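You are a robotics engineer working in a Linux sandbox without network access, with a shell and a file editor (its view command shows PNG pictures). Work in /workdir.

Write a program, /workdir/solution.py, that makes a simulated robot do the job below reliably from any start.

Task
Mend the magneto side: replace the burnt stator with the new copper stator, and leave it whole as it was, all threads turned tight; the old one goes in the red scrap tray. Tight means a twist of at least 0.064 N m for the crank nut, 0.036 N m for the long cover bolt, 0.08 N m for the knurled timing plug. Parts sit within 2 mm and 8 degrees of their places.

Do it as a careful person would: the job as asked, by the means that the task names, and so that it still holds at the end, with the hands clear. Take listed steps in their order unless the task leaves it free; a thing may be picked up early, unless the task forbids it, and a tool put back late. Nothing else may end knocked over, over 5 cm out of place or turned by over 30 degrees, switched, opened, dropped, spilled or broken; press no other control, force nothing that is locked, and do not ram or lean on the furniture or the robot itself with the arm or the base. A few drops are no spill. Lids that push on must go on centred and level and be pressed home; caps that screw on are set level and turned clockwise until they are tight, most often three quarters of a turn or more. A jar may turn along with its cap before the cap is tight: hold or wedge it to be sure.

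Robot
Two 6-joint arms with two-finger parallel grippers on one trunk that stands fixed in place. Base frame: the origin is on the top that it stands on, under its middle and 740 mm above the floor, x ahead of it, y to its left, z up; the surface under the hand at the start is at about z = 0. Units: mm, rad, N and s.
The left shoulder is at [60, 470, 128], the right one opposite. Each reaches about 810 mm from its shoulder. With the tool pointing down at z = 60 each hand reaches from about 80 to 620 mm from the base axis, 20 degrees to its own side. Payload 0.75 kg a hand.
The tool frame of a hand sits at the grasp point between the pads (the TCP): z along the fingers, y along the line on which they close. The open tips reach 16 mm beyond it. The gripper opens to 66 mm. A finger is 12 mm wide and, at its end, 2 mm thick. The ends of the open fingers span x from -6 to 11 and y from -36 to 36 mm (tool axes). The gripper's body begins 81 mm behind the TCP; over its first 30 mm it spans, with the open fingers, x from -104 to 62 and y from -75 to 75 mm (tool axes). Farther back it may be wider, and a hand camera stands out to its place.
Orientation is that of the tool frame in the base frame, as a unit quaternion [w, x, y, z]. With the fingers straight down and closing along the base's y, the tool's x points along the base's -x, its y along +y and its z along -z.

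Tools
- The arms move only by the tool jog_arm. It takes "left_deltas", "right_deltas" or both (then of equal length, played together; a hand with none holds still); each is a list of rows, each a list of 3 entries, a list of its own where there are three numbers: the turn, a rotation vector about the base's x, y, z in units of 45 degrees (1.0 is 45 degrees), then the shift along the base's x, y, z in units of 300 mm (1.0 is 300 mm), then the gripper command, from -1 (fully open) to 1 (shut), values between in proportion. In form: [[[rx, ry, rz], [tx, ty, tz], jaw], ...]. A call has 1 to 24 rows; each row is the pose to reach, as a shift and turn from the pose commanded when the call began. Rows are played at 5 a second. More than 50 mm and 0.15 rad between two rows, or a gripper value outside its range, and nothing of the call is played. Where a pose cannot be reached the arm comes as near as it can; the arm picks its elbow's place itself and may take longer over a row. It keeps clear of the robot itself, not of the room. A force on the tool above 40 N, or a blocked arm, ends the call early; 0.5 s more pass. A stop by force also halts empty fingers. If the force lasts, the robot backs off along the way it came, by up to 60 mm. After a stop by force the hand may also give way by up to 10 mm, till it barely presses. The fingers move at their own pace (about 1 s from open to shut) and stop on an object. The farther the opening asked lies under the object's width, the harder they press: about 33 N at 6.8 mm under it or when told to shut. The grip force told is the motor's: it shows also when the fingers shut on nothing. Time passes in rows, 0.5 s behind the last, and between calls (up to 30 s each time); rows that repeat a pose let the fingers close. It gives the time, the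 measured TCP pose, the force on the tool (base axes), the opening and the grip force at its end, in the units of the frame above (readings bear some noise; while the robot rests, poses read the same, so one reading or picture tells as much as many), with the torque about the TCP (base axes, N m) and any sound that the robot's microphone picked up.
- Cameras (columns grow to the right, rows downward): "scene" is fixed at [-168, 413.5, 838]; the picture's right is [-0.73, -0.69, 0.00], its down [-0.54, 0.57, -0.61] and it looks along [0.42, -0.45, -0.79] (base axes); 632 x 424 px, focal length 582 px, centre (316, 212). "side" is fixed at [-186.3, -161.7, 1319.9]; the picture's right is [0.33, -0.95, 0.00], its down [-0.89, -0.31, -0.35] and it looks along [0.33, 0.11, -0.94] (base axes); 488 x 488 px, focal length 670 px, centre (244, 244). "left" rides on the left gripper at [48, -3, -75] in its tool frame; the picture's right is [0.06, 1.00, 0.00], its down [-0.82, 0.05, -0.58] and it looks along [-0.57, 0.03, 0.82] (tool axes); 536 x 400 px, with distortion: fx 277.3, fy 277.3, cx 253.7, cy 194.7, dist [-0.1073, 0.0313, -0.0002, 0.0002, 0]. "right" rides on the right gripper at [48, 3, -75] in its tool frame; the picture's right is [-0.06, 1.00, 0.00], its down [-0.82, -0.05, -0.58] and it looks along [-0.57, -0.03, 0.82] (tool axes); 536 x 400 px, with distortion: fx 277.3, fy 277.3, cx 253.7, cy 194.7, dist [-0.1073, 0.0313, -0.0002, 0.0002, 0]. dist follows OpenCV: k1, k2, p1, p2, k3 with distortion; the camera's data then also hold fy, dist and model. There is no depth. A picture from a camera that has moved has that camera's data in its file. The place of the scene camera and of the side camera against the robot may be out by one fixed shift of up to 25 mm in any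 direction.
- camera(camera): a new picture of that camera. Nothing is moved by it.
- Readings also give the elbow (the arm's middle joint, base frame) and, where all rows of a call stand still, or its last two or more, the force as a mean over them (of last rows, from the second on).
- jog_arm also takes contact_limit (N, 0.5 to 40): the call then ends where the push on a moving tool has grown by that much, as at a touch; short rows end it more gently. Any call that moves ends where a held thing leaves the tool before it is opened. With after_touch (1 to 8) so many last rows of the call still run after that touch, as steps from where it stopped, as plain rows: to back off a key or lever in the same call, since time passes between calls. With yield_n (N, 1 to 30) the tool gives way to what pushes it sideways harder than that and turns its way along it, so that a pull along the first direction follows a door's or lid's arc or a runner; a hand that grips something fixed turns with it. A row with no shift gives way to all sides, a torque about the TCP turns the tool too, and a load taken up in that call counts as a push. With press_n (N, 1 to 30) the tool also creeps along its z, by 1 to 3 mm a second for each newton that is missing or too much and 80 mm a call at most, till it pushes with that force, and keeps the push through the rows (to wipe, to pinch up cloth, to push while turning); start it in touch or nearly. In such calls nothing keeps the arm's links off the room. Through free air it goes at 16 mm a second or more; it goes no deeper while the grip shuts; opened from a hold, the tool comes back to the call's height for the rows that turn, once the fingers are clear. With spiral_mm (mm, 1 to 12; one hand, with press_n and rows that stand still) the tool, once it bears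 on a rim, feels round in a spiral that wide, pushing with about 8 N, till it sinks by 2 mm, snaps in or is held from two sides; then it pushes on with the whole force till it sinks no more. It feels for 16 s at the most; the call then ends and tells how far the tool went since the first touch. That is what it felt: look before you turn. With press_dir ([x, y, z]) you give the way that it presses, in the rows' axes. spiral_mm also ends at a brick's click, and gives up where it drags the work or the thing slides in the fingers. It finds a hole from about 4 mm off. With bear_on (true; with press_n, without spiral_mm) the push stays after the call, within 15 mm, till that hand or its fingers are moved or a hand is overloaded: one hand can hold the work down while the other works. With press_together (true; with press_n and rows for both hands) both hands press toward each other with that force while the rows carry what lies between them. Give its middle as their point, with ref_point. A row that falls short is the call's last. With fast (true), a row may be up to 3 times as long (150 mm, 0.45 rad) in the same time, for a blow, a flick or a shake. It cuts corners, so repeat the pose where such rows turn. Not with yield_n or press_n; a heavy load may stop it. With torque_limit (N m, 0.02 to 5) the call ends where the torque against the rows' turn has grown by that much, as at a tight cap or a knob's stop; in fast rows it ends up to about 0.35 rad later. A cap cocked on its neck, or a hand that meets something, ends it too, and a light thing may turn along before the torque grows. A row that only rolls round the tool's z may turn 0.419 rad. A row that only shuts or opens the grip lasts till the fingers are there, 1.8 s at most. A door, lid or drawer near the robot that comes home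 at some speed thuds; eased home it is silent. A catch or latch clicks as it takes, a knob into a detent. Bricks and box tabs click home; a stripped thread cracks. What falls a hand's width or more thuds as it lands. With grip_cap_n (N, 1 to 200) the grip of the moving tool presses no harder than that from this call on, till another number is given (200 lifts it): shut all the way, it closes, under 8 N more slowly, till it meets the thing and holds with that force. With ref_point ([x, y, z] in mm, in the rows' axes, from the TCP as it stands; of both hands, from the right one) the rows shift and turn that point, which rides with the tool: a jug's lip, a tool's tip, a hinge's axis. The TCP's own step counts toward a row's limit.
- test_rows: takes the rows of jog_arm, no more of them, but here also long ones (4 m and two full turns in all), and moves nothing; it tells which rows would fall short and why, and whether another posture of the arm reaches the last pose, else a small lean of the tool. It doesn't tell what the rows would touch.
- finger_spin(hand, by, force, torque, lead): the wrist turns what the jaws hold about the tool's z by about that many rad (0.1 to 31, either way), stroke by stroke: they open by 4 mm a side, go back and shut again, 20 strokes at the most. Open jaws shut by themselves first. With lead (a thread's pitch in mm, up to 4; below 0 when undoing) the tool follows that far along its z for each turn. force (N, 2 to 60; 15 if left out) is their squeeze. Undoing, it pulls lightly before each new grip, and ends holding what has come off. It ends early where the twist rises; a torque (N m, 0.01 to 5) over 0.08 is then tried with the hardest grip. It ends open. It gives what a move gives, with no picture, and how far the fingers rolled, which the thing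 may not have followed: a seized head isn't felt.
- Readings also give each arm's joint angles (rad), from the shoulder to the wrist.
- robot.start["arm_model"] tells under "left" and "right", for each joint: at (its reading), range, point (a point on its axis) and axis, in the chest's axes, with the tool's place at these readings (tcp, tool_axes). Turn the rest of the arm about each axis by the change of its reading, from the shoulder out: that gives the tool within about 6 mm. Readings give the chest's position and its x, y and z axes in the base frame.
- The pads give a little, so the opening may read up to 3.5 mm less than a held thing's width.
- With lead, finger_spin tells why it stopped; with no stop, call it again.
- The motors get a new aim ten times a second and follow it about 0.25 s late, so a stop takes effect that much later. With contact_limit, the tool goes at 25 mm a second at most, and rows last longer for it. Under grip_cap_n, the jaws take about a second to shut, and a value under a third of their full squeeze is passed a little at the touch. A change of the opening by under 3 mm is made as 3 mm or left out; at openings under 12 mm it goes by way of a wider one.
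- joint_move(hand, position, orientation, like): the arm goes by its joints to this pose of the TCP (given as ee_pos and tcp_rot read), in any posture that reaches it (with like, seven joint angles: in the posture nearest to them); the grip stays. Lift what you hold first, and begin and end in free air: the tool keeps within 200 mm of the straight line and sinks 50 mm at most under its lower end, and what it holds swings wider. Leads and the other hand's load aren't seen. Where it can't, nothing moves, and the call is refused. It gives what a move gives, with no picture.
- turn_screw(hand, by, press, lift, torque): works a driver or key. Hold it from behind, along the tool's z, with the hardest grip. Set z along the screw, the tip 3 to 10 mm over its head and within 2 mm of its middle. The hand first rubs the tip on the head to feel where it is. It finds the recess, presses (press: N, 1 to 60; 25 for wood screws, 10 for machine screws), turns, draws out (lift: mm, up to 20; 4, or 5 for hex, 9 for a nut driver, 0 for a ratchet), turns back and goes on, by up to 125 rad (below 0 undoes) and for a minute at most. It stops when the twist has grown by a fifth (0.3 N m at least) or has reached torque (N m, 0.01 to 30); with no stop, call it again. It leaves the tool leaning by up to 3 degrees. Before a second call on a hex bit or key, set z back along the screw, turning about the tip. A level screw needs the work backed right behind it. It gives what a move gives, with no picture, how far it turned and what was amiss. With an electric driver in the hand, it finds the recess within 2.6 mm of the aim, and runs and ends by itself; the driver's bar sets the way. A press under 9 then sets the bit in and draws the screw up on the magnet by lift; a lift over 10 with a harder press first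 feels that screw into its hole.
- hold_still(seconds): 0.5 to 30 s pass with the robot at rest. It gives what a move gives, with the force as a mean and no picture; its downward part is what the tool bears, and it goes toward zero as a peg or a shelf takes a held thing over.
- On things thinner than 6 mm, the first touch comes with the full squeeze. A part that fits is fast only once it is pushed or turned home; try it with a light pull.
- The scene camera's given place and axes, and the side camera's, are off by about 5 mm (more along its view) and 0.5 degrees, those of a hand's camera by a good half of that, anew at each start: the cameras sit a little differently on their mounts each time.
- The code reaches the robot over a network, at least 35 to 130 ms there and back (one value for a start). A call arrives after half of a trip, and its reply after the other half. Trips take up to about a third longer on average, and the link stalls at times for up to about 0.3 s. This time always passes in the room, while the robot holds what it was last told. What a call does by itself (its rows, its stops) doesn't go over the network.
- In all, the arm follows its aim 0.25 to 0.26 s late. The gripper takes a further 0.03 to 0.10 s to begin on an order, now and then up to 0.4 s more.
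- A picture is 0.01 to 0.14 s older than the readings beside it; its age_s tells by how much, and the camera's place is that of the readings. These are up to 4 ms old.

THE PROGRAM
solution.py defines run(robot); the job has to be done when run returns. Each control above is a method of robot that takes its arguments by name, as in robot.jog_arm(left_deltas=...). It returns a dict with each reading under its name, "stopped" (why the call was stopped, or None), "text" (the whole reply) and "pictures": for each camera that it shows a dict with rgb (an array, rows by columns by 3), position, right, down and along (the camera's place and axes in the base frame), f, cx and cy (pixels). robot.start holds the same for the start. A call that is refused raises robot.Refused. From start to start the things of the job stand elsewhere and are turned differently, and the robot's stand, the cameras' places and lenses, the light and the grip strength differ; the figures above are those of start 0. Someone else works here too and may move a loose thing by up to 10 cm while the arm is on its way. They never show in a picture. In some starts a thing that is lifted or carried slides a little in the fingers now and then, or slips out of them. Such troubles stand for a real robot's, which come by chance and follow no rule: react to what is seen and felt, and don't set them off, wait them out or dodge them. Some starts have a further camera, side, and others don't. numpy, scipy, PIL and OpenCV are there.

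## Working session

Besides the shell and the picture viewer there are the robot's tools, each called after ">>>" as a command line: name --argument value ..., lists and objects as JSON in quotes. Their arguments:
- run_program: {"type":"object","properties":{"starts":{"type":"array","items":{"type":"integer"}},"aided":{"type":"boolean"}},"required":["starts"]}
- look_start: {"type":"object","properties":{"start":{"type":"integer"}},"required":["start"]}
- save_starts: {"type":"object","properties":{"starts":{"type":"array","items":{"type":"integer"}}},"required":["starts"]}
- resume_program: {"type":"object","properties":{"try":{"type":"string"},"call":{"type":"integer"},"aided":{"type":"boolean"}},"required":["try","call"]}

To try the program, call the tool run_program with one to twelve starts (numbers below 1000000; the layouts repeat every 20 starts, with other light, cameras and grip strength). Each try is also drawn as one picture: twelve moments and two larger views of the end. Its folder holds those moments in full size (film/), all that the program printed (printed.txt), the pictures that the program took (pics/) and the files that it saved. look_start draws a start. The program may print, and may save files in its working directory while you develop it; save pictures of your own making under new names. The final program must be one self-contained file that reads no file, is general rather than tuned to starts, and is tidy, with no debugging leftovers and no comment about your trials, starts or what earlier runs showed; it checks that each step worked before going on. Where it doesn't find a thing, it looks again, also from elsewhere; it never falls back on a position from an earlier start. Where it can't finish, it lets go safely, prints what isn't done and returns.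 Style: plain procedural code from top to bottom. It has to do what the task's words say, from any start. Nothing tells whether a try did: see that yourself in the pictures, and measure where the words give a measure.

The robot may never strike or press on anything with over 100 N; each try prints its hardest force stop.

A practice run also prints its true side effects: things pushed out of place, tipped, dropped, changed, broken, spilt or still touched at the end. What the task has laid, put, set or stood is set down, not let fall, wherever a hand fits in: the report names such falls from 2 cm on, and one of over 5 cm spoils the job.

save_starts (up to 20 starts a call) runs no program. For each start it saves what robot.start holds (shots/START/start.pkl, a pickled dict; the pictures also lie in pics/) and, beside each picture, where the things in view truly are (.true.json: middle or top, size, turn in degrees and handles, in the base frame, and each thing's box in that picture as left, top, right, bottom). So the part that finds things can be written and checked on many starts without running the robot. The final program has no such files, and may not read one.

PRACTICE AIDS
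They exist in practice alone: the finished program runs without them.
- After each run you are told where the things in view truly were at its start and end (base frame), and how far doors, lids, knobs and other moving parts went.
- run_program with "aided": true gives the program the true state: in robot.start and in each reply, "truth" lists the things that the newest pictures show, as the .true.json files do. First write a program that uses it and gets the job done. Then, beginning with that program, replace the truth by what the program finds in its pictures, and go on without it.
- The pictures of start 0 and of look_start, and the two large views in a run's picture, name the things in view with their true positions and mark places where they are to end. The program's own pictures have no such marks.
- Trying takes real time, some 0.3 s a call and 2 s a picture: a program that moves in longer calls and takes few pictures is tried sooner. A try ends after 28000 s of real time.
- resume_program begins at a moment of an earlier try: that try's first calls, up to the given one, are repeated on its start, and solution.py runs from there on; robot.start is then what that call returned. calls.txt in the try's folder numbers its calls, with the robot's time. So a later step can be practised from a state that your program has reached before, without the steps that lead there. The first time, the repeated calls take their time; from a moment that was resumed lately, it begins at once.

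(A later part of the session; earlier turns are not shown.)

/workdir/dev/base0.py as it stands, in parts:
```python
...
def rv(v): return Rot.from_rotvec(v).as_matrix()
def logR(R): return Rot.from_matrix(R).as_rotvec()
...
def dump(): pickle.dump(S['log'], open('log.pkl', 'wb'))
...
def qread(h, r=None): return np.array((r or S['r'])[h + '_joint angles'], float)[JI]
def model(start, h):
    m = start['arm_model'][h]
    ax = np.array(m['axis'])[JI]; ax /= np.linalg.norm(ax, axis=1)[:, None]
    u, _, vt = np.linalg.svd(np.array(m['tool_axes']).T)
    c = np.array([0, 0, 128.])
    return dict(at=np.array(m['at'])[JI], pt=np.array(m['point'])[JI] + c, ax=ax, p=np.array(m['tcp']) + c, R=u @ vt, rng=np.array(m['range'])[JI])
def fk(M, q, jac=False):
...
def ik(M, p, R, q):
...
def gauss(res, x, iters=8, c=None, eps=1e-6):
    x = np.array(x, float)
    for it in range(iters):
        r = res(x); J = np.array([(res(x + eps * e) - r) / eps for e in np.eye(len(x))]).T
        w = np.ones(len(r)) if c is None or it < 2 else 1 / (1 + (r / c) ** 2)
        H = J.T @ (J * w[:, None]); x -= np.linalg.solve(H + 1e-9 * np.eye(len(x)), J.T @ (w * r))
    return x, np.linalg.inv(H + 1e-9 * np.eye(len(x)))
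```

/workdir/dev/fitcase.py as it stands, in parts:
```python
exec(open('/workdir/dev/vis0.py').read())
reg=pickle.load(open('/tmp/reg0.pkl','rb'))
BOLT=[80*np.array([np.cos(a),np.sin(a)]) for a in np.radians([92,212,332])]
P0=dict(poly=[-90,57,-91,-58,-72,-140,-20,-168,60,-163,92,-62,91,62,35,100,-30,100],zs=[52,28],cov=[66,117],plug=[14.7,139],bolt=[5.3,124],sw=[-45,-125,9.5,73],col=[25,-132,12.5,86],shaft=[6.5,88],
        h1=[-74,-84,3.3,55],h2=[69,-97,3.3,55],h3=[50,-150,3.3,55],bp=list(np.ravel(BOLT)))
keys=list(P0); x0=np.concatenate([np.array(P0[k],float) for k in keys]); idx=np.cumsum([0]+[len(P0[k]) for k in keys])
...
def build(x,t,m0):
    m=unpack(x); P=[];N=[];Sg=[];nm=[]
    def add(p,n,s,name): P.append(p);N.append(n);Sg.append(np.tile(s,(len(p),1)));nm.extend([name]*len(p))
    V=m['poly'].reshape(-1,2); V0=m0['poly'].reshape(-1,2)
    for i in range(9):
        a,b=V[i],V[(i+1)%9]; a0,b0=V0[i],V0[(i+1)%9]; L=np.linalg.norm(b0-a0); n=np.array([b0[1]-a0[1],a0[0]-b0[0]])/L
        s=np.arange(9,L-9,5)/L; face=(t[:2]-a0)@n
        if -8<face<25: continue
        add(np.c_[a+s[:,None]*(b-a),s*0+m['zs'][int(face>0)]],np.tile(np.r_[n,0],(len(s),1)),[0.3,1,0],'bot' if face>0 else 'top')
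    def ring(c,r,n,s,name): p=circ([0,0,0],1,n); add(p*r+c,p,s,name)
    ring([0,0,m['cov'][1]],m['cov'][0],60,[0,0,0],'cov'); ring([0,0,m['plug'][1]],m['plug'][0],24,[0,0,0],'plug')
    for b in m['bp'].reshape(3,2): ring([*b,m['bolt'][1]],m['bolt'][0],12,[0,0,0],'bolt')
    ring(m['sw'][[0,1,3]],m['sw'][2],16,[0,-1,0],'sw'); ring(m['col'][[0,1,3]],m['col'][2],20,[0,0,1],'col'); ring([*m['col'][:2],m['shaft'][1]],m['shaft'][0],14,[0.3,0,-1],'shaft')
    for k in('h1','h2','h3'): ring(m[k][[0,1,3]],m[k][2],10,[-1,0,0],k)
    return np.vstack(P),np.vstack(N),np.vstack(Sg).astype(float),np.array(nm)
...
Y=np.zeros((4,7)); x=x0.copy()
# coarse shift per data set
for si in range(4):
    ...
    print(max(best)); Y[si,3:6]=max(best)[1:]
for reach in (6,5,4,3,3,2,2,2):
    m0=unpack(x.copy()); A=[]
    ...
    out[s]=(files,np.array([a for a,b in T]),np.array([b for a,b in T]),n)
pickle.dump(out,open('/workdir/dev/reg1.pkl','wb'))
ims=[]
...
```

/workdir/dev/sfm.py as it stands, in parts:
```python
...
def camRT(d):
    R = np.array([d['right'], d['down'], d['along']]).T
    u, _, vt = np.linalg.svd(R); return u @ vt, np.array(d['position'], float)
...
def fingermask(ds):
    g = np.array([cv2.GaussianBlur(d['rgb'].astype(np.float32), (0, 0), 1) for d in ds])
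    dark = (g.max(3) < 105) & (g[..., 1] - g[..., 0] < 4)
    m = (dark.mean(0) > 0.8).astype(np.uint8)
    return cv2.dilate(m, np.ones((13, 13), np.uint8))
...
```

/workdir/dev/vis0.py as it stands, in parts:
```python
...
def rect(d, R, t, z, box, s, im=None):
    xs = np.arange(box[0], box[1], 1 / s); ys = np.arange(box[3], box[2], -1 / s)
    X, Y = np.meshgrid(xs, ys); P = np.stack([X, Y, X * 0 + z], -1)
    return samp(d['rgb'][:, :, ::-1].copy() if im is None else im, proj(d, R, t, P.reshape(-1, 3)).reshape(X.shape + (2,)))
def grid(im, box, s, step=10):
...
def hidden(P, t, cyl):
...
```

View /tmp/m.png

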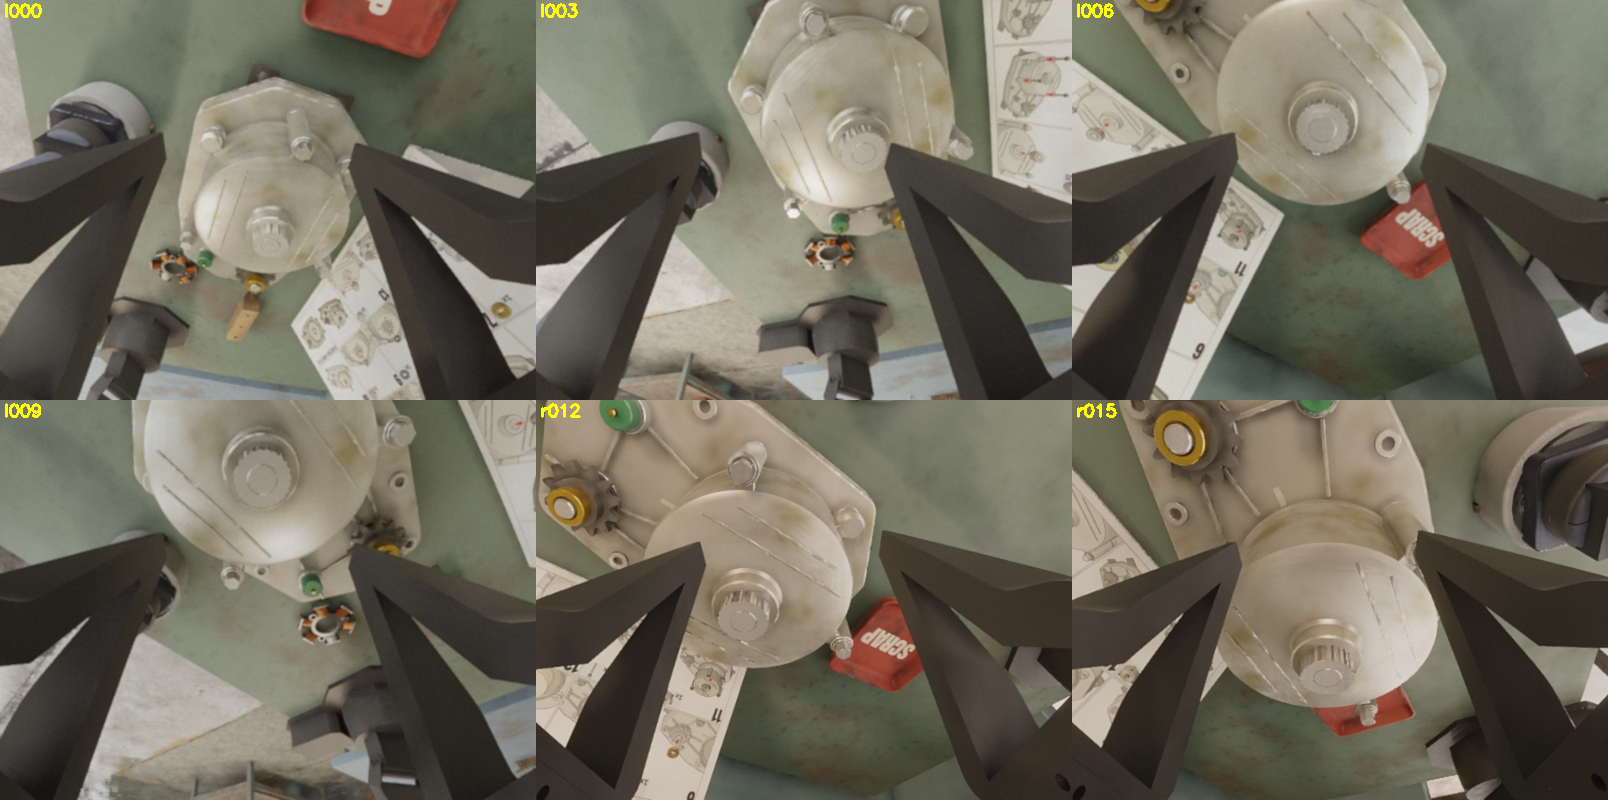

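```bash
cd /workdir; cat dev/sfm.py | head -60; python3 - <<'E'
import json
for s in (8,2,10,16):
    t=json.load(open(f'shots/{s}/pics/000_scene.true.json'))['things']
    print(s,[(a['name'][:12],a.get('centre'),a['yaw']) for a in t if a['name'] in('knurled timing plug','copper stator','red scrap tray','leaflet')])
E
```

```text
exec(open('/workdir/dev/base0.py').read())
import glob, sys, scipy.sparse as sp, scipy.sparse.linalg as spl
def camRT(d):
    R = np.array([d['right'], d['down'], d['along']]).T
    u, _, vt = np.linalg.svd(R); return u @ vt, np.array(d['position'], float)
def Kd(d): return np.array([[d['f'], 0, d['cx']], [0, d.get('fy', d['f']), d['cy']], [0, 0, 1.]]), np.array(d.get('dist', np.zeros(5)), float)
def undist(d, uv):
    K, D = Kd(d)
    return cv2.undistortPointsIter(np.asarray(uv, float).reshape(-1, 1, 2), K, D, None, None, (3, 30, 1e-8)).reshape(-1, 2)
def fingermask(ds):
    g = np.array([cv2.GaussianBlur(d['rgb'].astype(np.float32), (0, 0), 1) for d in ds])
    dark = (g.max(3) < 105) & (g[..., 1] - g[..., 0] < 4)
    m = (dark.mean(0) > 0.8).astype(np.uint8)
    return cv2.dilate(m, np.ones((13, 13), np.uint8))
def feats(d, mask):
    g = cv2.cvtColor(d['rgb'], cv2.COLOR_RGB2GRAY)
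    g = cv2.createCLAHE(3, (6, 6)).apply(cv2.GaussianBlur(g, (0, 0), 0.6))
    s = cv2.SIFT_create(1100, contrastThreshold=0.015, enable_precise_upscale=True)
    k, de = s.detectAndCompute(g, (1 - mask) * 255)
    de = np.sqrt(de / de.sum(1, keepdims=True))
    uv = np.array([a.pt for a in k])
    return uv, undist(d, uv), de.astype(np.float32), np.array([a.size for a in k])
def skew(v):
    return np.array([[0, -v[2], v[1]], [v[2], 0, -v[0]], [-v[1], v[0], 0]])
CACHE = {}
def match(fa, fb, Ta, Tb, tol):
    da = np.c_[fa[1], np.ones(len(fa[1]))] @ Ta[0].T; db = np.c_[fb[1], np.ones(len(fb[1]))] @ Tb[0].T
    da /= np.linalg.norm(da, axis=1)[:, None]; db /= np.linalg.norm(db, axis=1)[:, None]
    key = (id(fa), id(fb))
    if key not in CACHE:
        sim = fa[2] @ fb[2].T
        j = sim.argmax(1); i = np.arange(len(j)); best = sim[i, j]
        mutual = best >= sim.max(0)[j]
        sim[i, j] = -1
        d1 = np.sqrt(np.maximum(0, 2 - 2 * best)); d2 = np.sqrt(np.maximum(0, 2 - 2 * sim.max(1)))
        ok = mutual & (d1 < 0.82 * d2)
        CACHE[key] = i[ok], j[ok]
    i, j = CACHE[key]
    b = Tb[1] - Ta[1]; n = np.cross(da[i], db[j]); 
    L = np.linalg.norm(b)
    if L > 15:
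        na = np.cross(b / L, da[i]); na /= np.linalg.norm(na, axis=1)[:, None]
        ok = np.abs((na * db[j]).sum(1)) < tol + (3 if tol>0.02 else 0.3) / L
    else: ok = np.linalg.norm(n, axis=1) < 0.2
    return i[ok], j[ok]
def triang(Ts, xs):
    A = np.zeros((3, 3)); b = np.zeros(3)
    for (R, t), x in zip(Ts, xs):
        v = R @ np.r_[x, 1]; v /= np.linalg.norm(v); P = np.eye(3) - np.outer(v, v); A += P; b += P @ t
    return np.linalg.solve(A + 1e-9 * np.eye(3), b), np.linalg.eigvalsh(A)[0]
def ba(Rs, ts, X, ci, pi, x, w, R0, t0, iters=15, c=0.7, f=277., sp_=15., sr=0.15):
    nc, npt = len(Rs), len(X); lam = 1e-4
    def res(Rs, ts, X):
        P = np.einsum('nji,nj->ni', Rs[ci], X[pi] - ts[ci]); return P, (P[:, :2] / P[:, 2:] - x) * f * w[:, None]
    def pri(Rs, ts): return np.c_[Rot.from_matrix(np.einsum('nij,nkj->nik', Rs, R0)).as_rotvec() / sr, (ts - t0) / sp_] * 0.3
    def cost(Rs, ts, X):
        P, r = res(Rs, ts, X); return (c * c * np.log1p((r ** 2).sum(1) / c / c)).sum() + (pri(Rs, ts) ** 2).sum()
    cur = cost(Rs, ts, X)
    for it in range(iters):
        P, r = res(Rs, ts, X); W = np.sqrt(1 / (1 + (r ** 2).sum(1) / c / c))
8 [('copper stato', [159.0, -247.0, 8.0], 62.0), ('knurled timi', [245.0, 60.0, 130.0], -90.0), ('leaflet', [498.0, 0.0, 133.0], -90.0), ('red scrap tr', [311.0, 272.0, 11.0], -89.0)]
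2 [('copper stato', [107.0, -226.0, 8.0], 70.0), ('knurled timi', [195.0, 10.0, 130.0], -90.0), ('leaflet', [446.0, -118.0, 133.0], -87.0), ('red scrap tr', [226.0, 229.0, 11.0], -86.0)]
10 [('copper stato', [198.0, -254.0, 9.0], 174.0), ('knurled timi', [245.0, -40.0, 130.0], -90.0), ('leaflet', [501.0, -140.0, 133.0], -102.0), ('red scrap tr', [165.0, 220.0, 11.0], -85.0)]
16 [('copper stato', [61.0, -233.0, 8.0], 158.0), ('knurled timi', [245.0, 60.0, 130.0], -90.0), ('red scrap tr', [210.0, 274.0, 11.0], -95.0), ('leaflet', [513.0, -98.0, 133.0], -88.0)]
```

```bash
cd /workdir; export OMP_NUM_THREADS=1 OPENBLAS_NUM_THREADS=1; cat > /tmp/a.py <<'E'
exec(open('/workdir/dev/vis0.py').read())
reg=pickle.load(open('/workdir/dev/reg1.pkl','rb'))
BOLT=[80*np.array([np.cos(a),np.sin(a)]) for a in np.radians([92,212,332])]
CYL=[(0,0,70,52,117),(0,0,22,117,128),(0,0,16,128,139),(25,-132,28,62,72),(25,-132,14,62,88),(-45,-125,11,52,75)]+[(*b,9,52,124) for b in BOLT]
box=(-125,125,-200,130); s=3
outs=[]
for z in (50,3):
  st=[]
  for key in (2,10,16):
    files,Rs,ts,n=reg[key]
    ds=[pickle.load(open(f,'rb')) for f in files]
    masks={c:fingermask([d for d in ds if d['cam']==c]) for c in('left','right')}
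    for d,R,t,k in zip(ds,Rs,ts,n):
        if k<60: continue
        g=d['rgb'][:,:,::-1].astype(np.float32); g=g/np.percentile(g,80,axis=(0,1))*170
        im=rect(d,R,t,z,box,s,g); mk=rect(d,R,t,z,box,s,(1-masks[d['cam']]).astype(np.uint8))
        xs = np.arange(box[0], box[1], 1 / s); ys = np.arange(box[3], box[2], -1 / s)
        X, Y = np.meshgrid(xs, ys); P = np.stack([X, Y, X * 0 + z], -1).reshape(-1,3)
        Q=(P-t)@R; ok=(Q[:,2]>30)&(np.hypot(Q[:,0],Q[:,1])<1.3*Q[:,2])&~hidden(P,t,CYL+([(0,-30,110,0,50)] if z<10 else []))&(np.linalg.norm(Q,axis=1)<300)
        im[(mk==0)|~ok.reshape(X.shape)]=np.nan; st.append(im.astype(np.float16))
  st=np.array(st[::2]); o=np.zeros(st.shape[1:],np.float32)
  for i in range(0,o.shape[0],50): o[i:i+50]=np.nanmedian(st[:,i:i+50].astype(np.float32),0)
  outs.append(grid(np.nan_to_num(o).clip(0,255).astype(np.uint8),box,s))
cv2.imwrite('/tmp/m.png',np.hstack(outs))
E
python3 /tmp/a.py 2>&1 | grep -v Warn | tail
```

```text
  for i in range(0,o.shape[0],50): o[i:i+50]=np.nanmedian(st[:,i:i+50].astype(np.float32),0)
```

View /tmp/m.png

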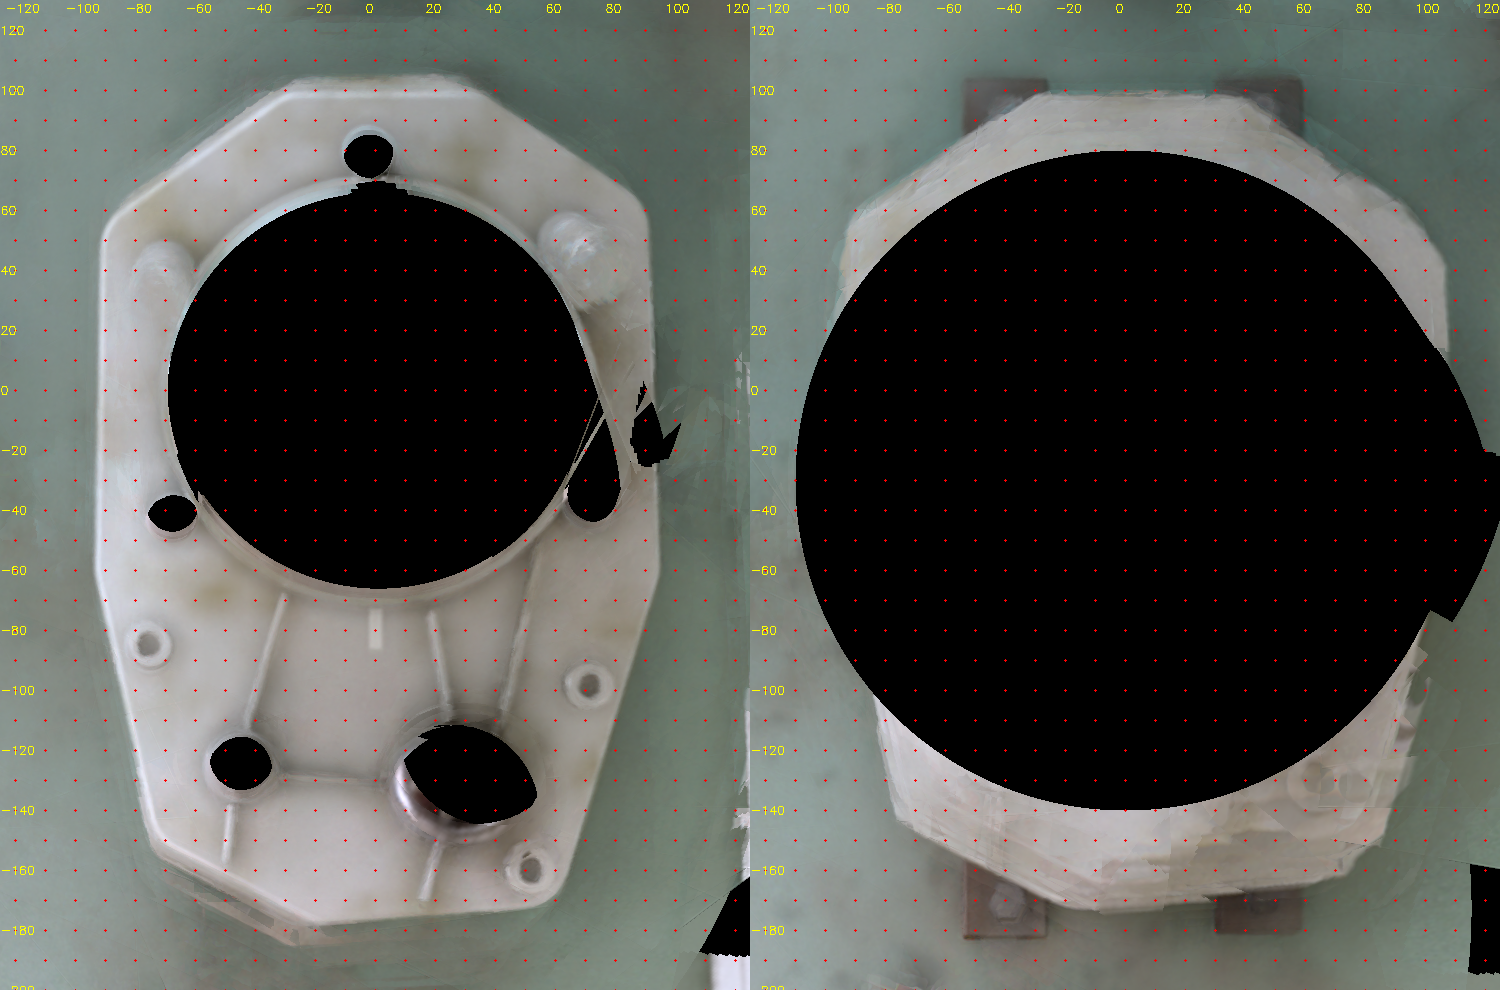

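```bash
cd /workdir; export OMP_NUM_THREADS=1 OPENBLAS_NUM_THREADS=1; python3 - <<'E'
s=open('dev/fitcase.py').read()
s=s.replace("poly=[-90,57,-91,-58,-72,-140,-20,-168,60,-163,92,-62,91,62,35,100,-30,100],zs=[52,28],cov=[66,117]","poly=[-92,56,-94,-60,-74,-150,-20,-178,62,-172,96,-60,92,62,32,102,-31,99],zs=[48.5,28],cov=[69,112]")
s=s.replace("h1=[-74,-84,3.3,55],h2=[69,-97,3.3,55],h3=[50,-150,3.3,55]","h1=[-75,-85,3.7,54],h2=[70,-98,3.7,54],h3=[51,-159,3.7,54]")
s=s.replace("reg=pickle.load(open('/tmp/reg0.pkl','rb'))","reg={k:(f,R,t,None,n,np.zeros((1,3))) for k,(f,R,t,n) in pickle.load(open('/workdir/dev/reg1.pkl','rb')).items()}")
s=s.replace("open('/workdir/dev/reg1.pkl','wb')","open('/workdir/dev/reg2.pkl','wb')")
a=s.index('# coarse shift'); b=s.index('for reach in')
s=s[:a]+s[b:]
s=s.replace("(6,5,4,3,3,2,2,2)","(4,3,3,2,2,2)")
s=s.replace("if -8<face<25: continue","if -8<face<25: continue")
open('dev/fitcase2.py','w').write(s)
E
time python3 dev/fitcase2.py
```

```text
4 {'bolt': (4680, 0.5), 'bot': (1151, 2.76), 'col': (1312, 0.51), 'h1': (785, 0.41), 'h2': (703, 0.38), 'h3': (304, 1.53), 'plug': (3800, 0.41), 'shaft': (1673, 0.87), 'sw': (1053, 0.34), 'top': (6862, 0.28)}
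3 {'bolt': (4673, 0.42), 'bot': (1305, 2.28), 'h1': (782, 0.26), 'h2': (700, 0.23), 'h3': (302, 0.42), 'plug': (3783, 0.36), 'shaft': (1677, 0.31), 'top': (6802, 0.19)}
3 {'bolt': (4671, 0.39), 'bot': (1549, 1.9), 'col': (1314, 0.44), 'h1': (783, 0.24), 'h2': (700, 0.21), 'h3': (304, 0.27), 'plug': (3779, 0.33), 'shaft': (1679, 0.26), 'sw': (1043, 0.29), 'top': (6788, 0.19)}
2 {'bolt': (4633, 0.36), 'bot': (1637, 0.97), 'h1': (782, 0.24), 'h2': (701, 0.2), 'h3': (307, 0.24), 'plug': (3743, 0.31), 'shaft': (1679, 0.25), 'top': (6756, 0.19)}
2 {'bolt': (4627, 0.36), 'bot': (1633, 0.77), 'col': (1314, 0.41), 'h1': (782, 0.24), 'h2': (701, 0.2), 'h3': (308, 0.23), 'plug': (3741, 0.31), 'shaft': (1679, 0.25), 'sw': (1038, 0.28), 'top': (6760, 0.19)}
2 {'bolt': (4629, 0.35), 'bot': (1635, 0.73), 'h1': (782, 0.23), 'h2': (701, 0.19), 'h3': (308, 0.23), 'plug': (3742, 0.3), 'shaft': (1679, 0.25), 'top': (6763, 0.19)}
poly [ -91.82   56.01  -93.81  -60.18  -73.79 -150.01  -19.84 -178.18   61.88 -171.99   95.96  -60.09   91.77   61.83   33.46  100.85  -30.44   99.5 ]
zs [48.34 19.72]
cov [ 69. 112.]
plug [ 14.69 138.96]
bolt [  5.19 124.04]
sw [ -45.  -125.     9.5   73. ]
col [  25.  -132.    12.5   86. ]
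shaft [ 6.96 86.85]
h1 [-75.23 -85.01   3.78  53.75]
h2 [ 69.88 -98.27   3.73  53.81]
h3 [  49.79 -160.26    3.73   53.99]
bp [ -2.8   79.94 -67.86 -42.39  70.63 -37.57]
[[-0.07 -0.04 -0.  ]
 [-0.06 -0.04 -0.01]
 [-0.39 -0.26 -0.08]
 [-0.06 -0.03 -0.01]] [[ 0.04 -0.01  0.  ]
 [ 0.05 -0.01  0.04]
 [-0.32  0.74  0.6 ]
 [ 0.04 -0.03  0.06]] [ 0.01  0.   -0.36 -0.02]
table z -0.004838106592850605
table z 0.035185183636993966
table z 0.8902748250464654
table z 0.0778706325089942
real	0m47.010s
user	0m45.516s
sys	0m1.240s
```

View /tmp/m0.png

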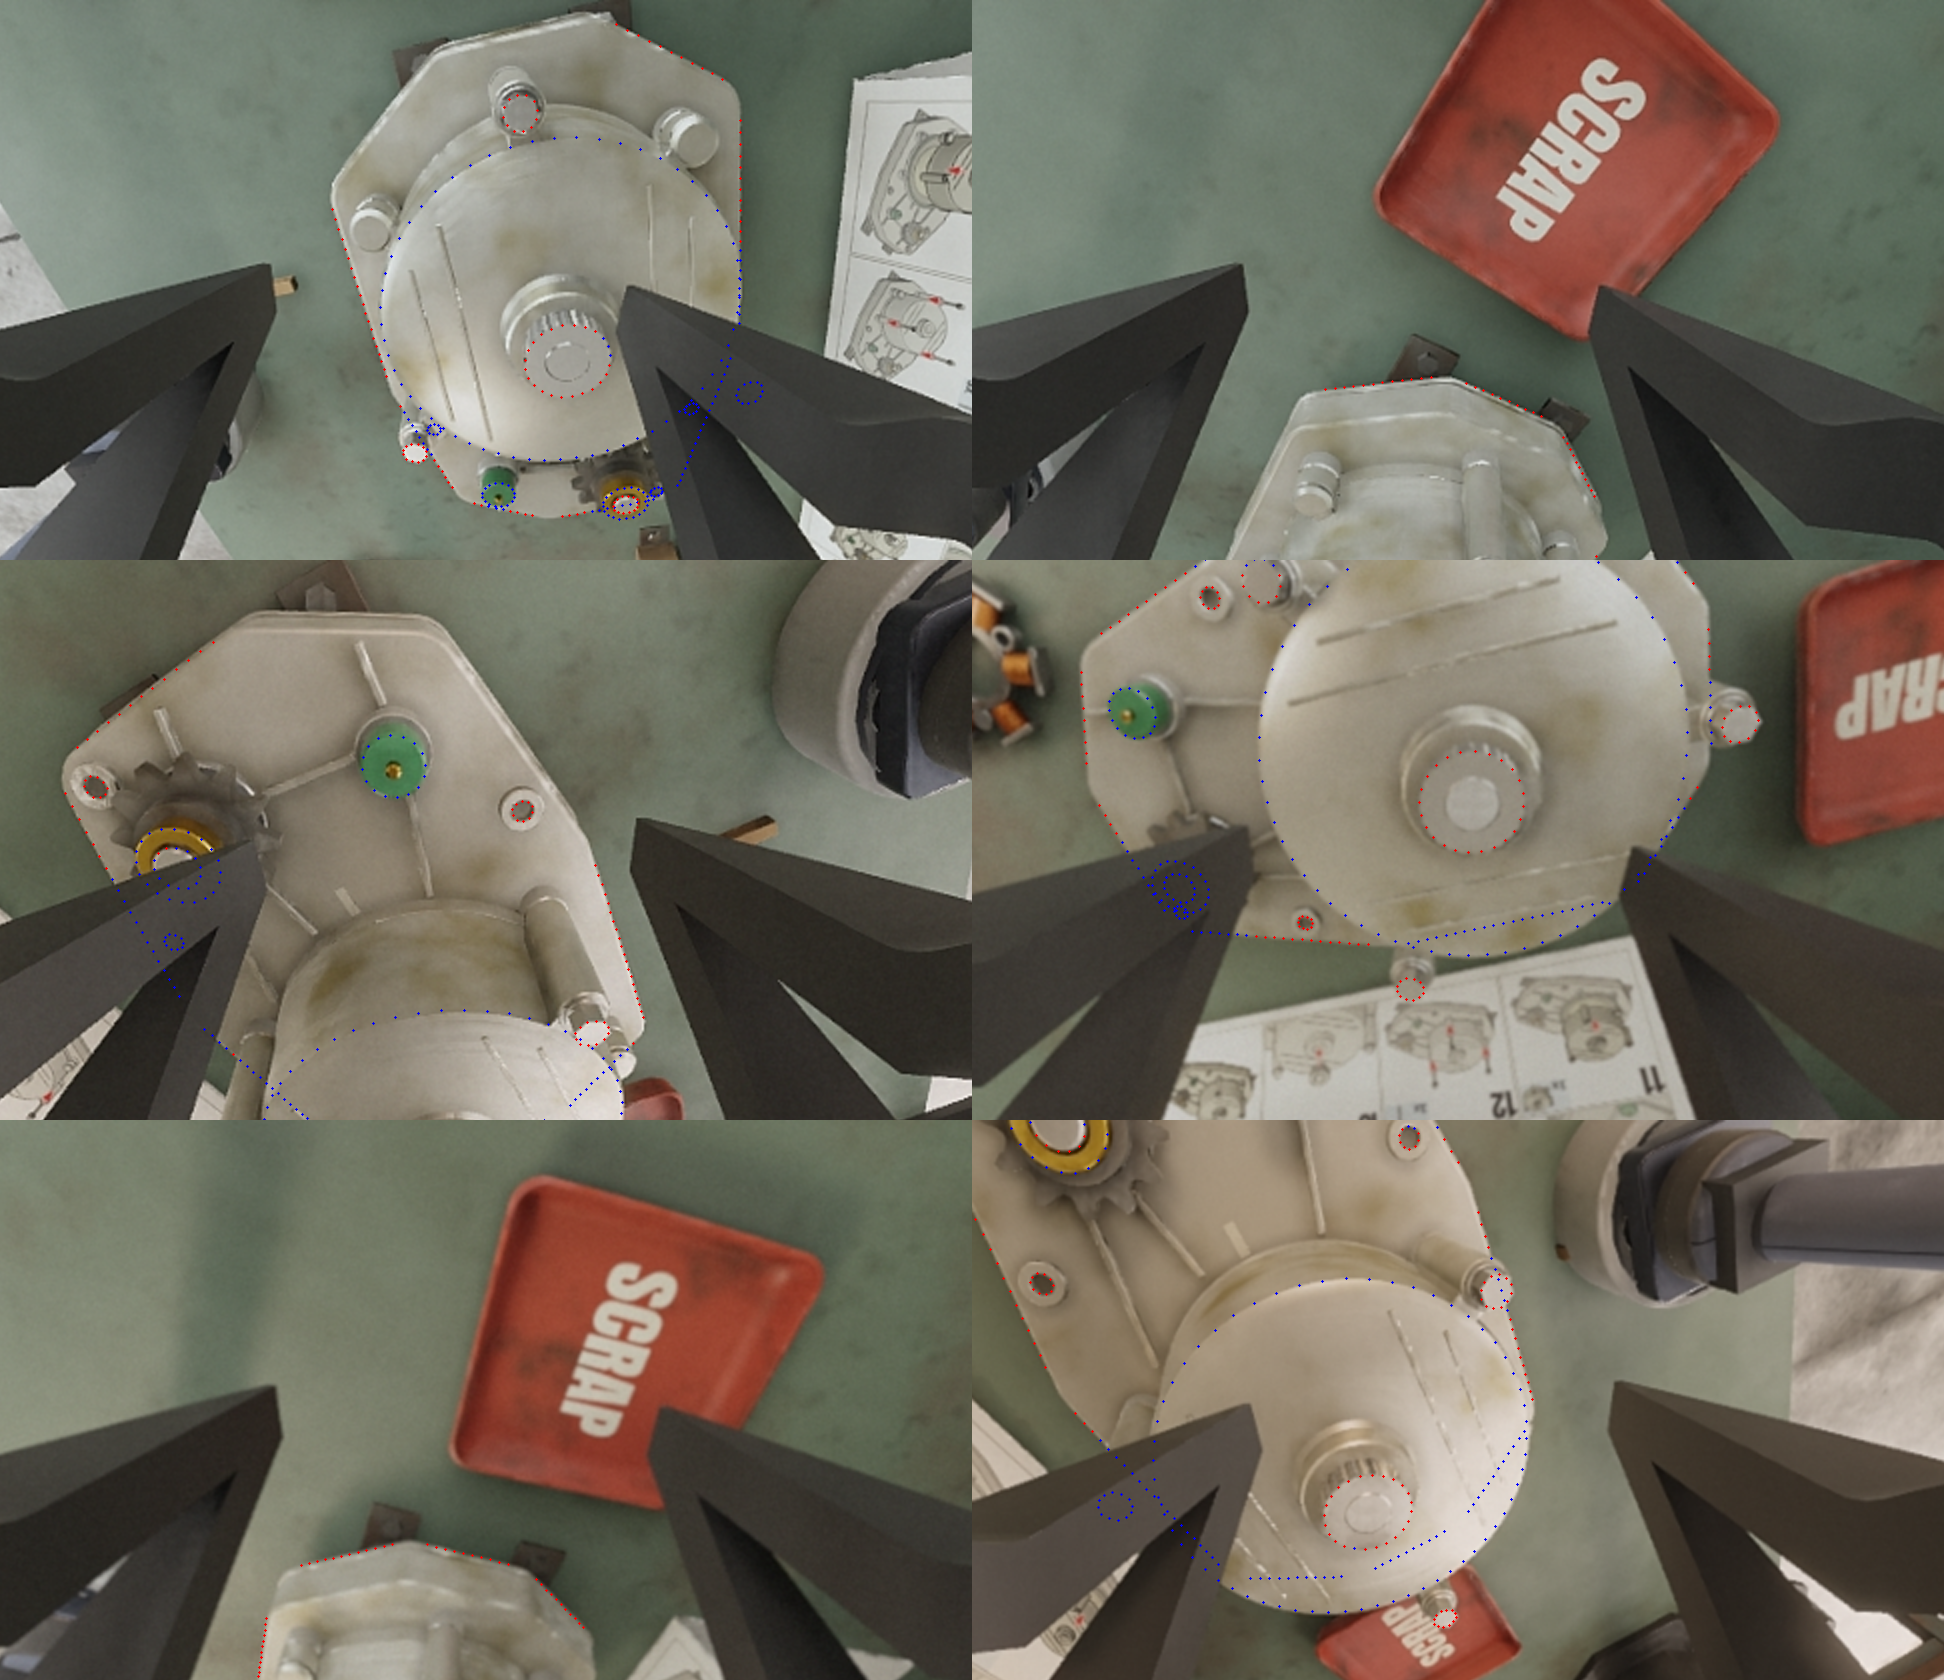

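```bash
cd /workdir; export OMP_NUM_THREADS=1 OPENBLAS_NUM_THREADS=1; python3 - <<'E'
s=open('dev/fitcase2.py').read()
s=s.replace("(0,0,70,52,117),(0,0,22,117,128),(0,0,16,128,139),(25,-132,28,62,72),(25,-132,14,62,88),(-45,-125,11,52,75)","(0,0,70,52,110),(0,0,22,117,128),(0,0,16,128,139),(25,-132,28,62,72),(25,-132,14,62,84),(-45,-125,11,52,71)")
s=s.replace("zs=[48.5,28]","zs=[48.5,20,1]").replace("np.c_[a+s[:,None]*(b-a),","np.c_[a+s[:,None]*(b-a)+n*m['zs'][2]*(face>0),")
s=s.replace("dev/reg1.pkl","dev/reg2.pkl").replace("h3=[51,-159","h3=[50,-160").replace("(4,3,3,2,2,2)","(3,3,2,2,2)")
open('dev/fitcase2.py','w').write(s)
E
time python3 dev/fitcase2.py | cut -c1-260
cat > dev/cal0.py <<'E'
exec(open('/workdir/dev/vis0.py').read())
reg=pickle.load(open('/workdir/dev/reg2.pkl','rb'))
EP={3:(245,60),2:(195,10),10:(245,-40),16:(245,60)}
MOUNT={'left':((47.44,-3.02,-75.25),(-0.49,-0.4615,1.4591)),'right':((47.81,2.45,-75.18),(-0.4688,-0.4974,1.5742))}
def torq(M,q):
    p,R,J=fk(M,q,True); A=J[3:].T
    # levers of the hand's mass and the elbow's
    c=p-R[:,2]*130; Jc=J[:3]+np.cross(A,c-p).T
    return Jc[2]/500
out={}
for key,(files,Rs,ts,n) in reg.items():
    st=pickle.load(open(os.path.dirname(files[0])+'/start.pkl','rb'))
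    ds=[pickle.load(open(f,'rb')) for f in files]
    for h in('left','right'):
        M=model(st,h); K=[k for k,d in enumerate(ds) if d['cam']==h and n[k]>100]
        if len(K)<5: continue
        qs=[qread(h,ds[k]['read']) for k in K]; T=[torq(M,q) for q in qs]
        # readings of the camera and of the tool
        mt=np.array(MOUNT[h][0]); mR=rv(MOUNT[h][1])
        qs2=[]
        for k,q in zip(K,qs):
            Rc,tc=camRT(ds[k]); Rt=Rc@mR.T; qs2.append(ik(M,tc-Rt@mt,Rt,q))
        def res(x,raw=False):
            o=[]
            for k,q,t in zip(K,qs2,T):
                p,R=fk(M,q+x[:6]+t*np.array([0,x[12],x[13],x[14],x[14],0]))
                Rc=R@rv(x[9:12])@mR; tc=p+R@(mt+x[6:9]*100)
                o.append(np.r_[tc-ts[k]-[*EP[key],0]-x[15:18]*100,np.degrees(logR(Rc@Rs[k].T))*4])
            if raw: return np.array(o)
            return np.r_[np.ravel(o)/0.5,x[:6]/0.05,x[6:9]/0.03,x[9:12]/0.005,x[12:15]/0.03,x[15:18]/0.01]
        x,C=gauss(res,np.zeros(18),6,c=2.)
        r=res(x,True)
        print(key,h,len(K),'dq',np.degrees(x[:6]),'mt',x[6:9]*100,'mr',np.degrees(x[9:12]),'flex',np.degrees(x[12:15]),'sh',x[15:18]*100,'\n   res',np.median(np.abs(r),0)*1.48)
        out[key,h]=x
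pickle.dump(out,open('/workdir/dev/cal0.pkl','wb'))
E
python3 dev/cal0.py
```

```text
3 {'bolt': (4675, 0.4), 'bot': (1620, 0.52), 'col': (1323, 0.41), 'cov': (6111, 0.97), 'h1': (817, 0.32), 'h2': (750, 0.32), 'h3': (310, 0.34), 'plug': (3781, 0.31), 'shaft': (1702, 0.68), 'sw': (1072, 0.29), 'top': (7285, 0.25)}
3 {'bolt': (4675, 0.39), 'bot': (1639, 0.23), 'col': (1322, 0.29), 'cov': (6126, 0.37), 'h1': (819, 0.25), 'h2': (750, 0.22), 'h3': (308, 0.23), 'plug': (3780, 0.31), 'shaft': (1703, 0.31), 'sw': (1073, 0.27), 'top': (7247, 0.19)}
2 {'bolt': (4632, 0.36), 'bot': (1637, 0.21), 'col': (1321, 0.27), 'cov': (6059, 0.25), 'h1': (817, 0.24), 'h2': (746, 0.2), 'h3': (308, 0.24), 'plug': (3742, 0.3), 'shaft': (1703, 0.26), 'sw': (1065, 0.26), 'top': (7207, 0.19)}
2 {'bolt': (4630, 0.36), 'bot': (1637, 0.21), 'col': (1321, 0.27), 'cov': (6056, 0.24), 'h1': (818, 0.23), 'h2': (746, 0.2), 'h3': (308, 0.23), 'plug': (3740, 0.3), 'shaft': (1703, 0.25), 'sw': (1065, 0.27), 'top': (7205, 0.19)}
2 {'bolt': (4632, 0.36), 'bot': (1637, 0.2), 'col': (1320, 0.27), 'cov': (6058, 0.24), 'h1': (818, 0.24), 'h2': (746, 0.2), 'h3': (308, 0.24), 'plug': (3743, 0.29), 'shaft': (1703, 0.26), 'sw': (1067, 0.26), 'top': (7211, 0.19)}
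poly [ -91.73   55.82  -93.71  -60.08  -73.65 -149.88  -19.83 -177.96   61.73 -171.92   95.77  -60.16   91.58   61.77   34.38   99.97  -30.09   99.57]
zs [48.7  21.89  1.49]
cov [ 68.96 113.41]
plug [ 14.68 138.96]
bolt [  5.19 124.04]
sw [ -45.01 -125.      9.61   72.77]
col [  25.01 -132.     12.18   86.  ]
shaft [ 6.96 86.9 ]
h1 [-75.22 -85.03   3.77  53.8 ]
h2 [ 69.85 -98.28   3.73  53.9 ]
h3 [  49.77 -160.24    3.73   54.06]
bp [ -2.81  79.93 -67.86 -42.4   70.63 -37.57]
[[-0.01 -0.01  0.  ]
 [-0.03 -0.01  0.01]
 [-0.   -0.    0.02]
 [-0.01  0.    0.01]] [[-0.02 -0.05  0.04]
 [-0.02 -0.06  0.03]
 [-0.04 -0.   -0.  ]
 [-0.01 -0.    0.06]] [-0.04 -0.06  0.01 -0.02]
table z 0.07540621339757922
table z 0.0797424513698346
table z -0.013183307114915931
table z 0.08022609986497622
16 left 21 dq [-0.4   0.2  -0.29  1.15  0.74 -0.8 ] mt [ 1.12  2.15 -2.9 ] mr [ 0.13 -0.05 -0.01] flex [ 0.18 -0.15 -0.1 ] sh [-1.8  -2.29 -0.04] 
   res [0.24 0.14 0.32 0.09 0.19 0.08]
16 right 18 dq [-1.32 -0.47  0.21  4.77 -2.51  0.42] mt [-1.96  2.03  2.21] mr [-0.31 -0.26 -0.01] flex [-0.07  0.76 -0.4 ] sh [7.89 5.05 0.46] 
   res [0.22 0.24 0.28 0.17 0.12 0.6 ]
2 left 22 dq [-0.87 -0.63  0.13  2.89 -1.96 -4.04] mt [-2.32 -1.73  4.1 ] mr [-0.26  0.19  0.04] flex [-0.    0.43 -0.81] sh [ 6.76 -1.26  1.07] 
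   res [0.4  0.2  0.42 0.14 0.23 0.26]
2 right 22 dq [-0.63  0.05 -0.01  1.68 -1.89  1.56] mt [-0.06 -0.1  -2.39] mr [0.11 0.08 0.02] flex [-0.11 -0.09 -0.21] sh [ 6.61  1.37 -0.53] 
   res [0.22 0.24 0.21 0.2  0.19 0.3 ]
10 left 20 dq [-0.36 -0.61  0.73  2.51 -2.35  4.86] mt [-0.86 -1.26 -1.24] mr [-0.07  0.02 -0.02] flex [ 0.12  1.3  -3.5 ] sh [ 3.64 -4.69  0.53] 
   res [0.26 0.33 0.58 0.28 0.18 0.6 ]
10 right 16 dq [-0.72  0.83 -0.95  1.89 -1.61  2.31] mt [0.17 1.97 4.51] mr [-0.44 -0.14  0.01] flex [ 0.24 -0.01 -2.05] sh [10.14  1.81  0.51] 
   res [0.36 0.45 0.33 0.36 0.18 0.29]
3 left 87 dq [ 0.22  0.43 -1.04 -0.38 -0.01 -0.23] mt [ 0.92 -1.01 -1.64] mr [-0.14 -0.16  0.01] flex [ 0.07 -0.85  0.05] sh [ 2.21 -0.72  0.17] 
   res [0.17 0.24 0.31 0.12 0.2  0.1 ]
real	0m40.031s
user	0m39.022s
sys	0m0.987s
```

```bash
cd /workdir; export OMP_NUM_THREADS=1 OPENBLAS_NUM_THREADS=1; cat > /tmp/a.py <<'E'
exec(open('/workdir/dev/vis0.py').read())
import PIL
for run in ('003_start8','004_start2','004_start10','004_start16'):
  st=pickle.load(open(f'runs/{run}/start.pkl','rb')); log=pickle.load(open(f'runs/{run}/log.pkl','rb'))
  for h in('left','right'):
    M=model(st,h); rows=[]; prev=None
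    for name,k,r in log:
        if name!='jog_arm' or h+'_deltas' not in k: continue
        q=qread(h,r); qc=r['qc'][h]
        if prev is not None:
            p,R,J=fk(M,q,True); c=p-R[:,2]*130; t=(J[:3]+np.cross(J[3:].T,c-p).T)[2]/500
            rows.append(np.r_[(q-qc)*1000,(q-prev)*1000,t])
        prev=q
    if len(rows)<8: continue
    a=np.array(rows); print(run,h,len(a))
    for j in range(6):
        e=a[:,j]; mv=a[:,6+j]; ok=(np.abs(mv)>15)&(np.abs(e)<60)
        if ok.sum()<5: continue
        X=np.c_[np.ones(len(e)),-np.sign(mv)]
        if j in (1,2): X=np.c_[X,a[:,12+j]-a[:,12+j].mean(),-np.sign(mv)*(a[:,12+j]-a[:,12+j].mean())]
        c=np.linalg.lstsq(X[ok],e[ok],rcond=None)[0]; print('  j',j,ok.sum(),c,'rms',np.round(np.std(e[ok]-X[ok]@c),1), 'tau',np.round(a[:,12+j].mean(),2))
E
python3 /tmp/a.py
```

```text
003_start8 left 183
  j 0 20 [-2.15  2.54] rms 3.3 tau 0.0
  j 1 19 [ 18.29  14.18 -37.29 -24.22] rms 5.1 tau -0.86
  j 2 22 [   7.21   10.93 -129.66  -16.02] rms 5.3 tau -0.6
  j 3 24 [0.07 3.23] rms 2.4 tau 0.0
  j 4 40 [1.89 3.19] rms 4.1 tau 0.0
  j 5 26 [-0.51  3.38] rms 2.4 tau -0.0
003_start8 right 12
  j 0 7 [0.74 1.83] rms 3.3 tau 0.0
  j 1 10 [ 10.5    9.09 -11.76 -13.94] rms 2.4 tau -0.65
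  j 2 11 [ 11.32   7.07 -87.12   1.45] rms 3.0 tau -0.56
  j 4 11 [-1.8   5.55] rms 2.3 tau 0.0
  j 5 9 [1.09 5.25] rms 2.8 tau -0.0
004_start2 left 28
  j 0 10 [0.2  2.74] rms 2.0 tau 0.0
  j 1 16 [ 12.82  11.35 -29.05 -17.58] rms 5.9 tau -0.79
  j 2 20 [10.05  8.44  9.86 56.31] rms 7.1 tau -0.59
  j 4 17 [-0.68  6.75] rms 3.3 tau 0.0
  j 5 21 [0.28 5.11] rms 2.6 tau 0.0
004_start2 right 28
  j 0 10 [0.33 1.73] rms 1.6 tau 0.0
  j 1 15 [ 15.61  13.19 -38.   -17.09] rms 3.7 tau -0.83
  j 2 18 [ 8.32  9.07 65.36 60.97] rms 4.9 tau -0.58
  j 4 17 [0.59 5.71] rms 4.9 tau 0.0
  j 5 21 [0.59 4.33] rms 2.5 tau -0.0
004_start10 left 28
  j 0 10 [1.07 1.21] rms 2.3 tau 0.0
  j 1 15 [ 16.35  14.73 -26.23 -25.92] rms 2.1 tau -0.85
  j 2 19 [ 9.22  9.51 -8.03 73.5 ] rms 6.6 tau -0.58
  j 4 17 [-0.56  6.25] rms 2.8 tau 0.0
  j 5 21 [0.4  4.01] rms 3.2 tau 0.0
004_start10 right 28
  j 0 10 [1.07 1.08] rms 1.8 tau 0.0
  j 1 16 [ 13.    11.03 -20.22 -19.7 ] rms 5.4 tau -0.77
  j 2 17 [  7.07  10.2  -68.09 -49.85] rms 2.0 tau -0.59
  j 4 17 [1.81 6.08] rms 3.1 tau 0.0
  j 5 21 [-0.22  4.1 ] rms 2.3 tau -0.0
004_start16 left 28
  j 0 10 [ 0.83 -0.03] rms 4.1 tau 0.0
  j 1 16 [ 12.25  11.77 -28.72 -15.89] rms 5.2 tau -0.74
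  j 2 18 [  9.61   9.89 -56.48 -11.66] rms 5.0 tau -0.59
  j 4 16 [-0.52  6.9 ] rms 4.1 tau 0.0
  j 5 21 [0.44 4.67] rms 4.1 tau 0.0
004_start16 right 28
  j 0 11 [-1.11  2.95] rms 2.6 tau 0.0
  j 1 15 [ 15.28  12.21 -18.91  -8.32] rms 5.1 tau -0.86
  j 2 19 [ 8.21  7.81 13.04 54.29] rms 8.3 tau -0.58
  j 4 16 [1.25 6.4 ] rms 4.7 tau 0.0
  j 5 21 [-0.93  4.57] rms 2.6 tau -0.0
```

```bash
cd /workdir; export OMP_NUM_THREADS=1 OPENBLAS_NUM_THREADS=1; cat > /tmp/a.py <<'E'
exec(open('/workdir/dev/vis0.py').read())
for run in ('003_start8','004_start2','004_start10'):
  st=pickle.load(open(f'runs/{run}/start.pkl','rb')); log=pickle.load(open(f'runs/{run}/log.pkl','rb'))
  for h in('left','right'):
    M=model(st,h); rows=[]; prev=None
    for name,k,r in log:
        if name!='jog_arm' or h+'_deltas' not in k: continue
        q=qread(h,r); qc=r['qc'][h]
        p,R,J=fk(M,q,True); c=p-R[:,2]*130; t=(J[:3]+np.cross(J[3:].T,c-p).T)[2]/500
        tau=J[:3].T@r[h+'_force']/1000+J[3:].T@r[h+'_moment']
        rows.append(np.r_[(q-qc)*1000,tau,t])
    if len(rows)<8: continue
    a=np.array(rows); print(run,h,len(a))
    for j in range(6):
        e=a[:,j]; ok=(np.abs(e)<60)
        X=np.c_[np.ones(len(e)),a[:,6+j]]
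        if j in (1,2): X=np.c_[X,a[:,12+j]]
        c=np.linalg.lstsq(X[ok],e[ok],rcond=None)[0]; print('  j',j,ok.sum(),c,'rms',np.round(np.std(e[ok]-X[ok]@c),1), 'of',np.round(np.std(e[ok]),1),'tau sd',np.round(a[:,6+j].std(),2))
print(log[5][2]['text']); print(log[5][2].keys())
E
python3 /tmp/a.py
```

```text
003_start8 left 184
  j 0 184 [-0.74  2.48] rms 2.0 of 2.1 tau sd 0.24
  j 1 184 [22.03  1.57 12.16] rms 6.3 of 6.5 tau sd 0.96
  j 2 184 [ -89.27    1.5  -161.8 ] rms 4.2 of 5.5 tau sd 2.19
  j 3 184 [0.42 4.12] rms 2.0 of 2.0 tau sd 0.13
  j 4 184 [0.28 0.34] rms 3.5 of 3.5 tau sd 1.35
  j 5 155 [ 0.71 18.35] rms 2.4 of 2.5 tau sd 0.02
003_start8 right 13
  j 0 13 [ 0.83 -3.3 ] rms 3.6 of 3.6 tau sd 0.15
  j 1 13 [ 3.43 -0.12 -1.94] rms 8.9 of 8.9 tau sd 0.89
  j 2 13 [ -63.55    2.12 -130.67] rms 3.5 of 9.0 tau sd 2.59
  j 3 13 [-1.09  3.28] rms 1.2 of 1.3 tau sd 0.16
  j 4 13 [-1.24 -0.7 ] rms 5.8 of 5.9 tau sd 1.59
  j 5 13 [ 0.47 72.9 ] rms 4.7 of 5.4 tau sd 0.04
004_start2 left 29
  j 0 29 [-0.32  2.27] rms 2.4 of 2.5 tau sd 0.26
  j 1 29 [  2.06  -2.36 -10.85] rms 9.5 of 9.8 tau sd 0.88
  j 2 29 [-26.13   2.96 -59.01] rms 4.3 of 9.6 tau sd 2.87
  j 3 29 [0.29 5.05] rms 3.2 of 3.2 tau sd 0.11
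  j 4 29 [-1.05 -1.96] rms 4.9 of 5.9 tau sd 1.73
  j 5 29 [  0.63 117.53] rms 4.0 of 5.0 tau sd 0.03
004_start2 right 29
  j 0 29 [-0.23  1.74] rms 1.9 of 2.0 tau sd 0.32
  j 1 29 [  1.72  -1.02 -12.66] rms 9.6 of 9.9 tau sd 1.22
  j 2 29 [ 3.5   2.03 -7.92] rms 5.7 of 8.6 tau sd 3.17
  j 3 29 [-1.09  3.91] rms 2.6 of 2.6 tau sd 0.16
  j 4 29 [-0.44 -1.03] rms 5.7 of 6.0 tau sd 2.01
  j 5 29 [ 0.43 36.35] rms 4.3 of 4.4 tau sd 0.03
004_start10 left 29
  j 0 29 [0.28 0.73] rms 1.8 of 1.8 tau sd 0.25
  j 1 29 [18.33 -2.38  7.29] rms 10.5 of 10.8 tau sd 0.99
  j 2 29 [ -61.01    3.18 -119.56] rms 3.8 of 10.2 tau sd 2.94
  j 3 29 [-0.94  7.74] rms 2.6 of 2.8 tau sd 0.12
  j 4 29 [-1.39 -1.89] rms 4.0 of 5.5 tau sd 1.99
  j 5 29 [ 0.16 74.1 ] rms 4.4 of 4.8 tau sd 0.03
004_start10 right 29
  j 0 29 [0.21 3.31] rms 1.9 of 2.0 tau sd 0.25
  j 1 29 [ 9.35 -1.03 -1.57] rms 9.4 of 9.4 tau sd 0.71
  j 2 29 [-42.     2.89 -81.16] rms 3.5 of 8.4 tau sd 2.58
  j 3 29 [-0.81 11.59] rms 2.4 of 3.1 tau sd 0.16
  j 4 29 [ 2.21 -1.96] rms 4.4 of 5.5 tau sd 1.67
  j 5 29 [-0.34 40.09] rms 4.0 of 4.2 tau sd 0.03
taken
dict_keys(['stopped', 'text', 'taken', 'truth'])
```

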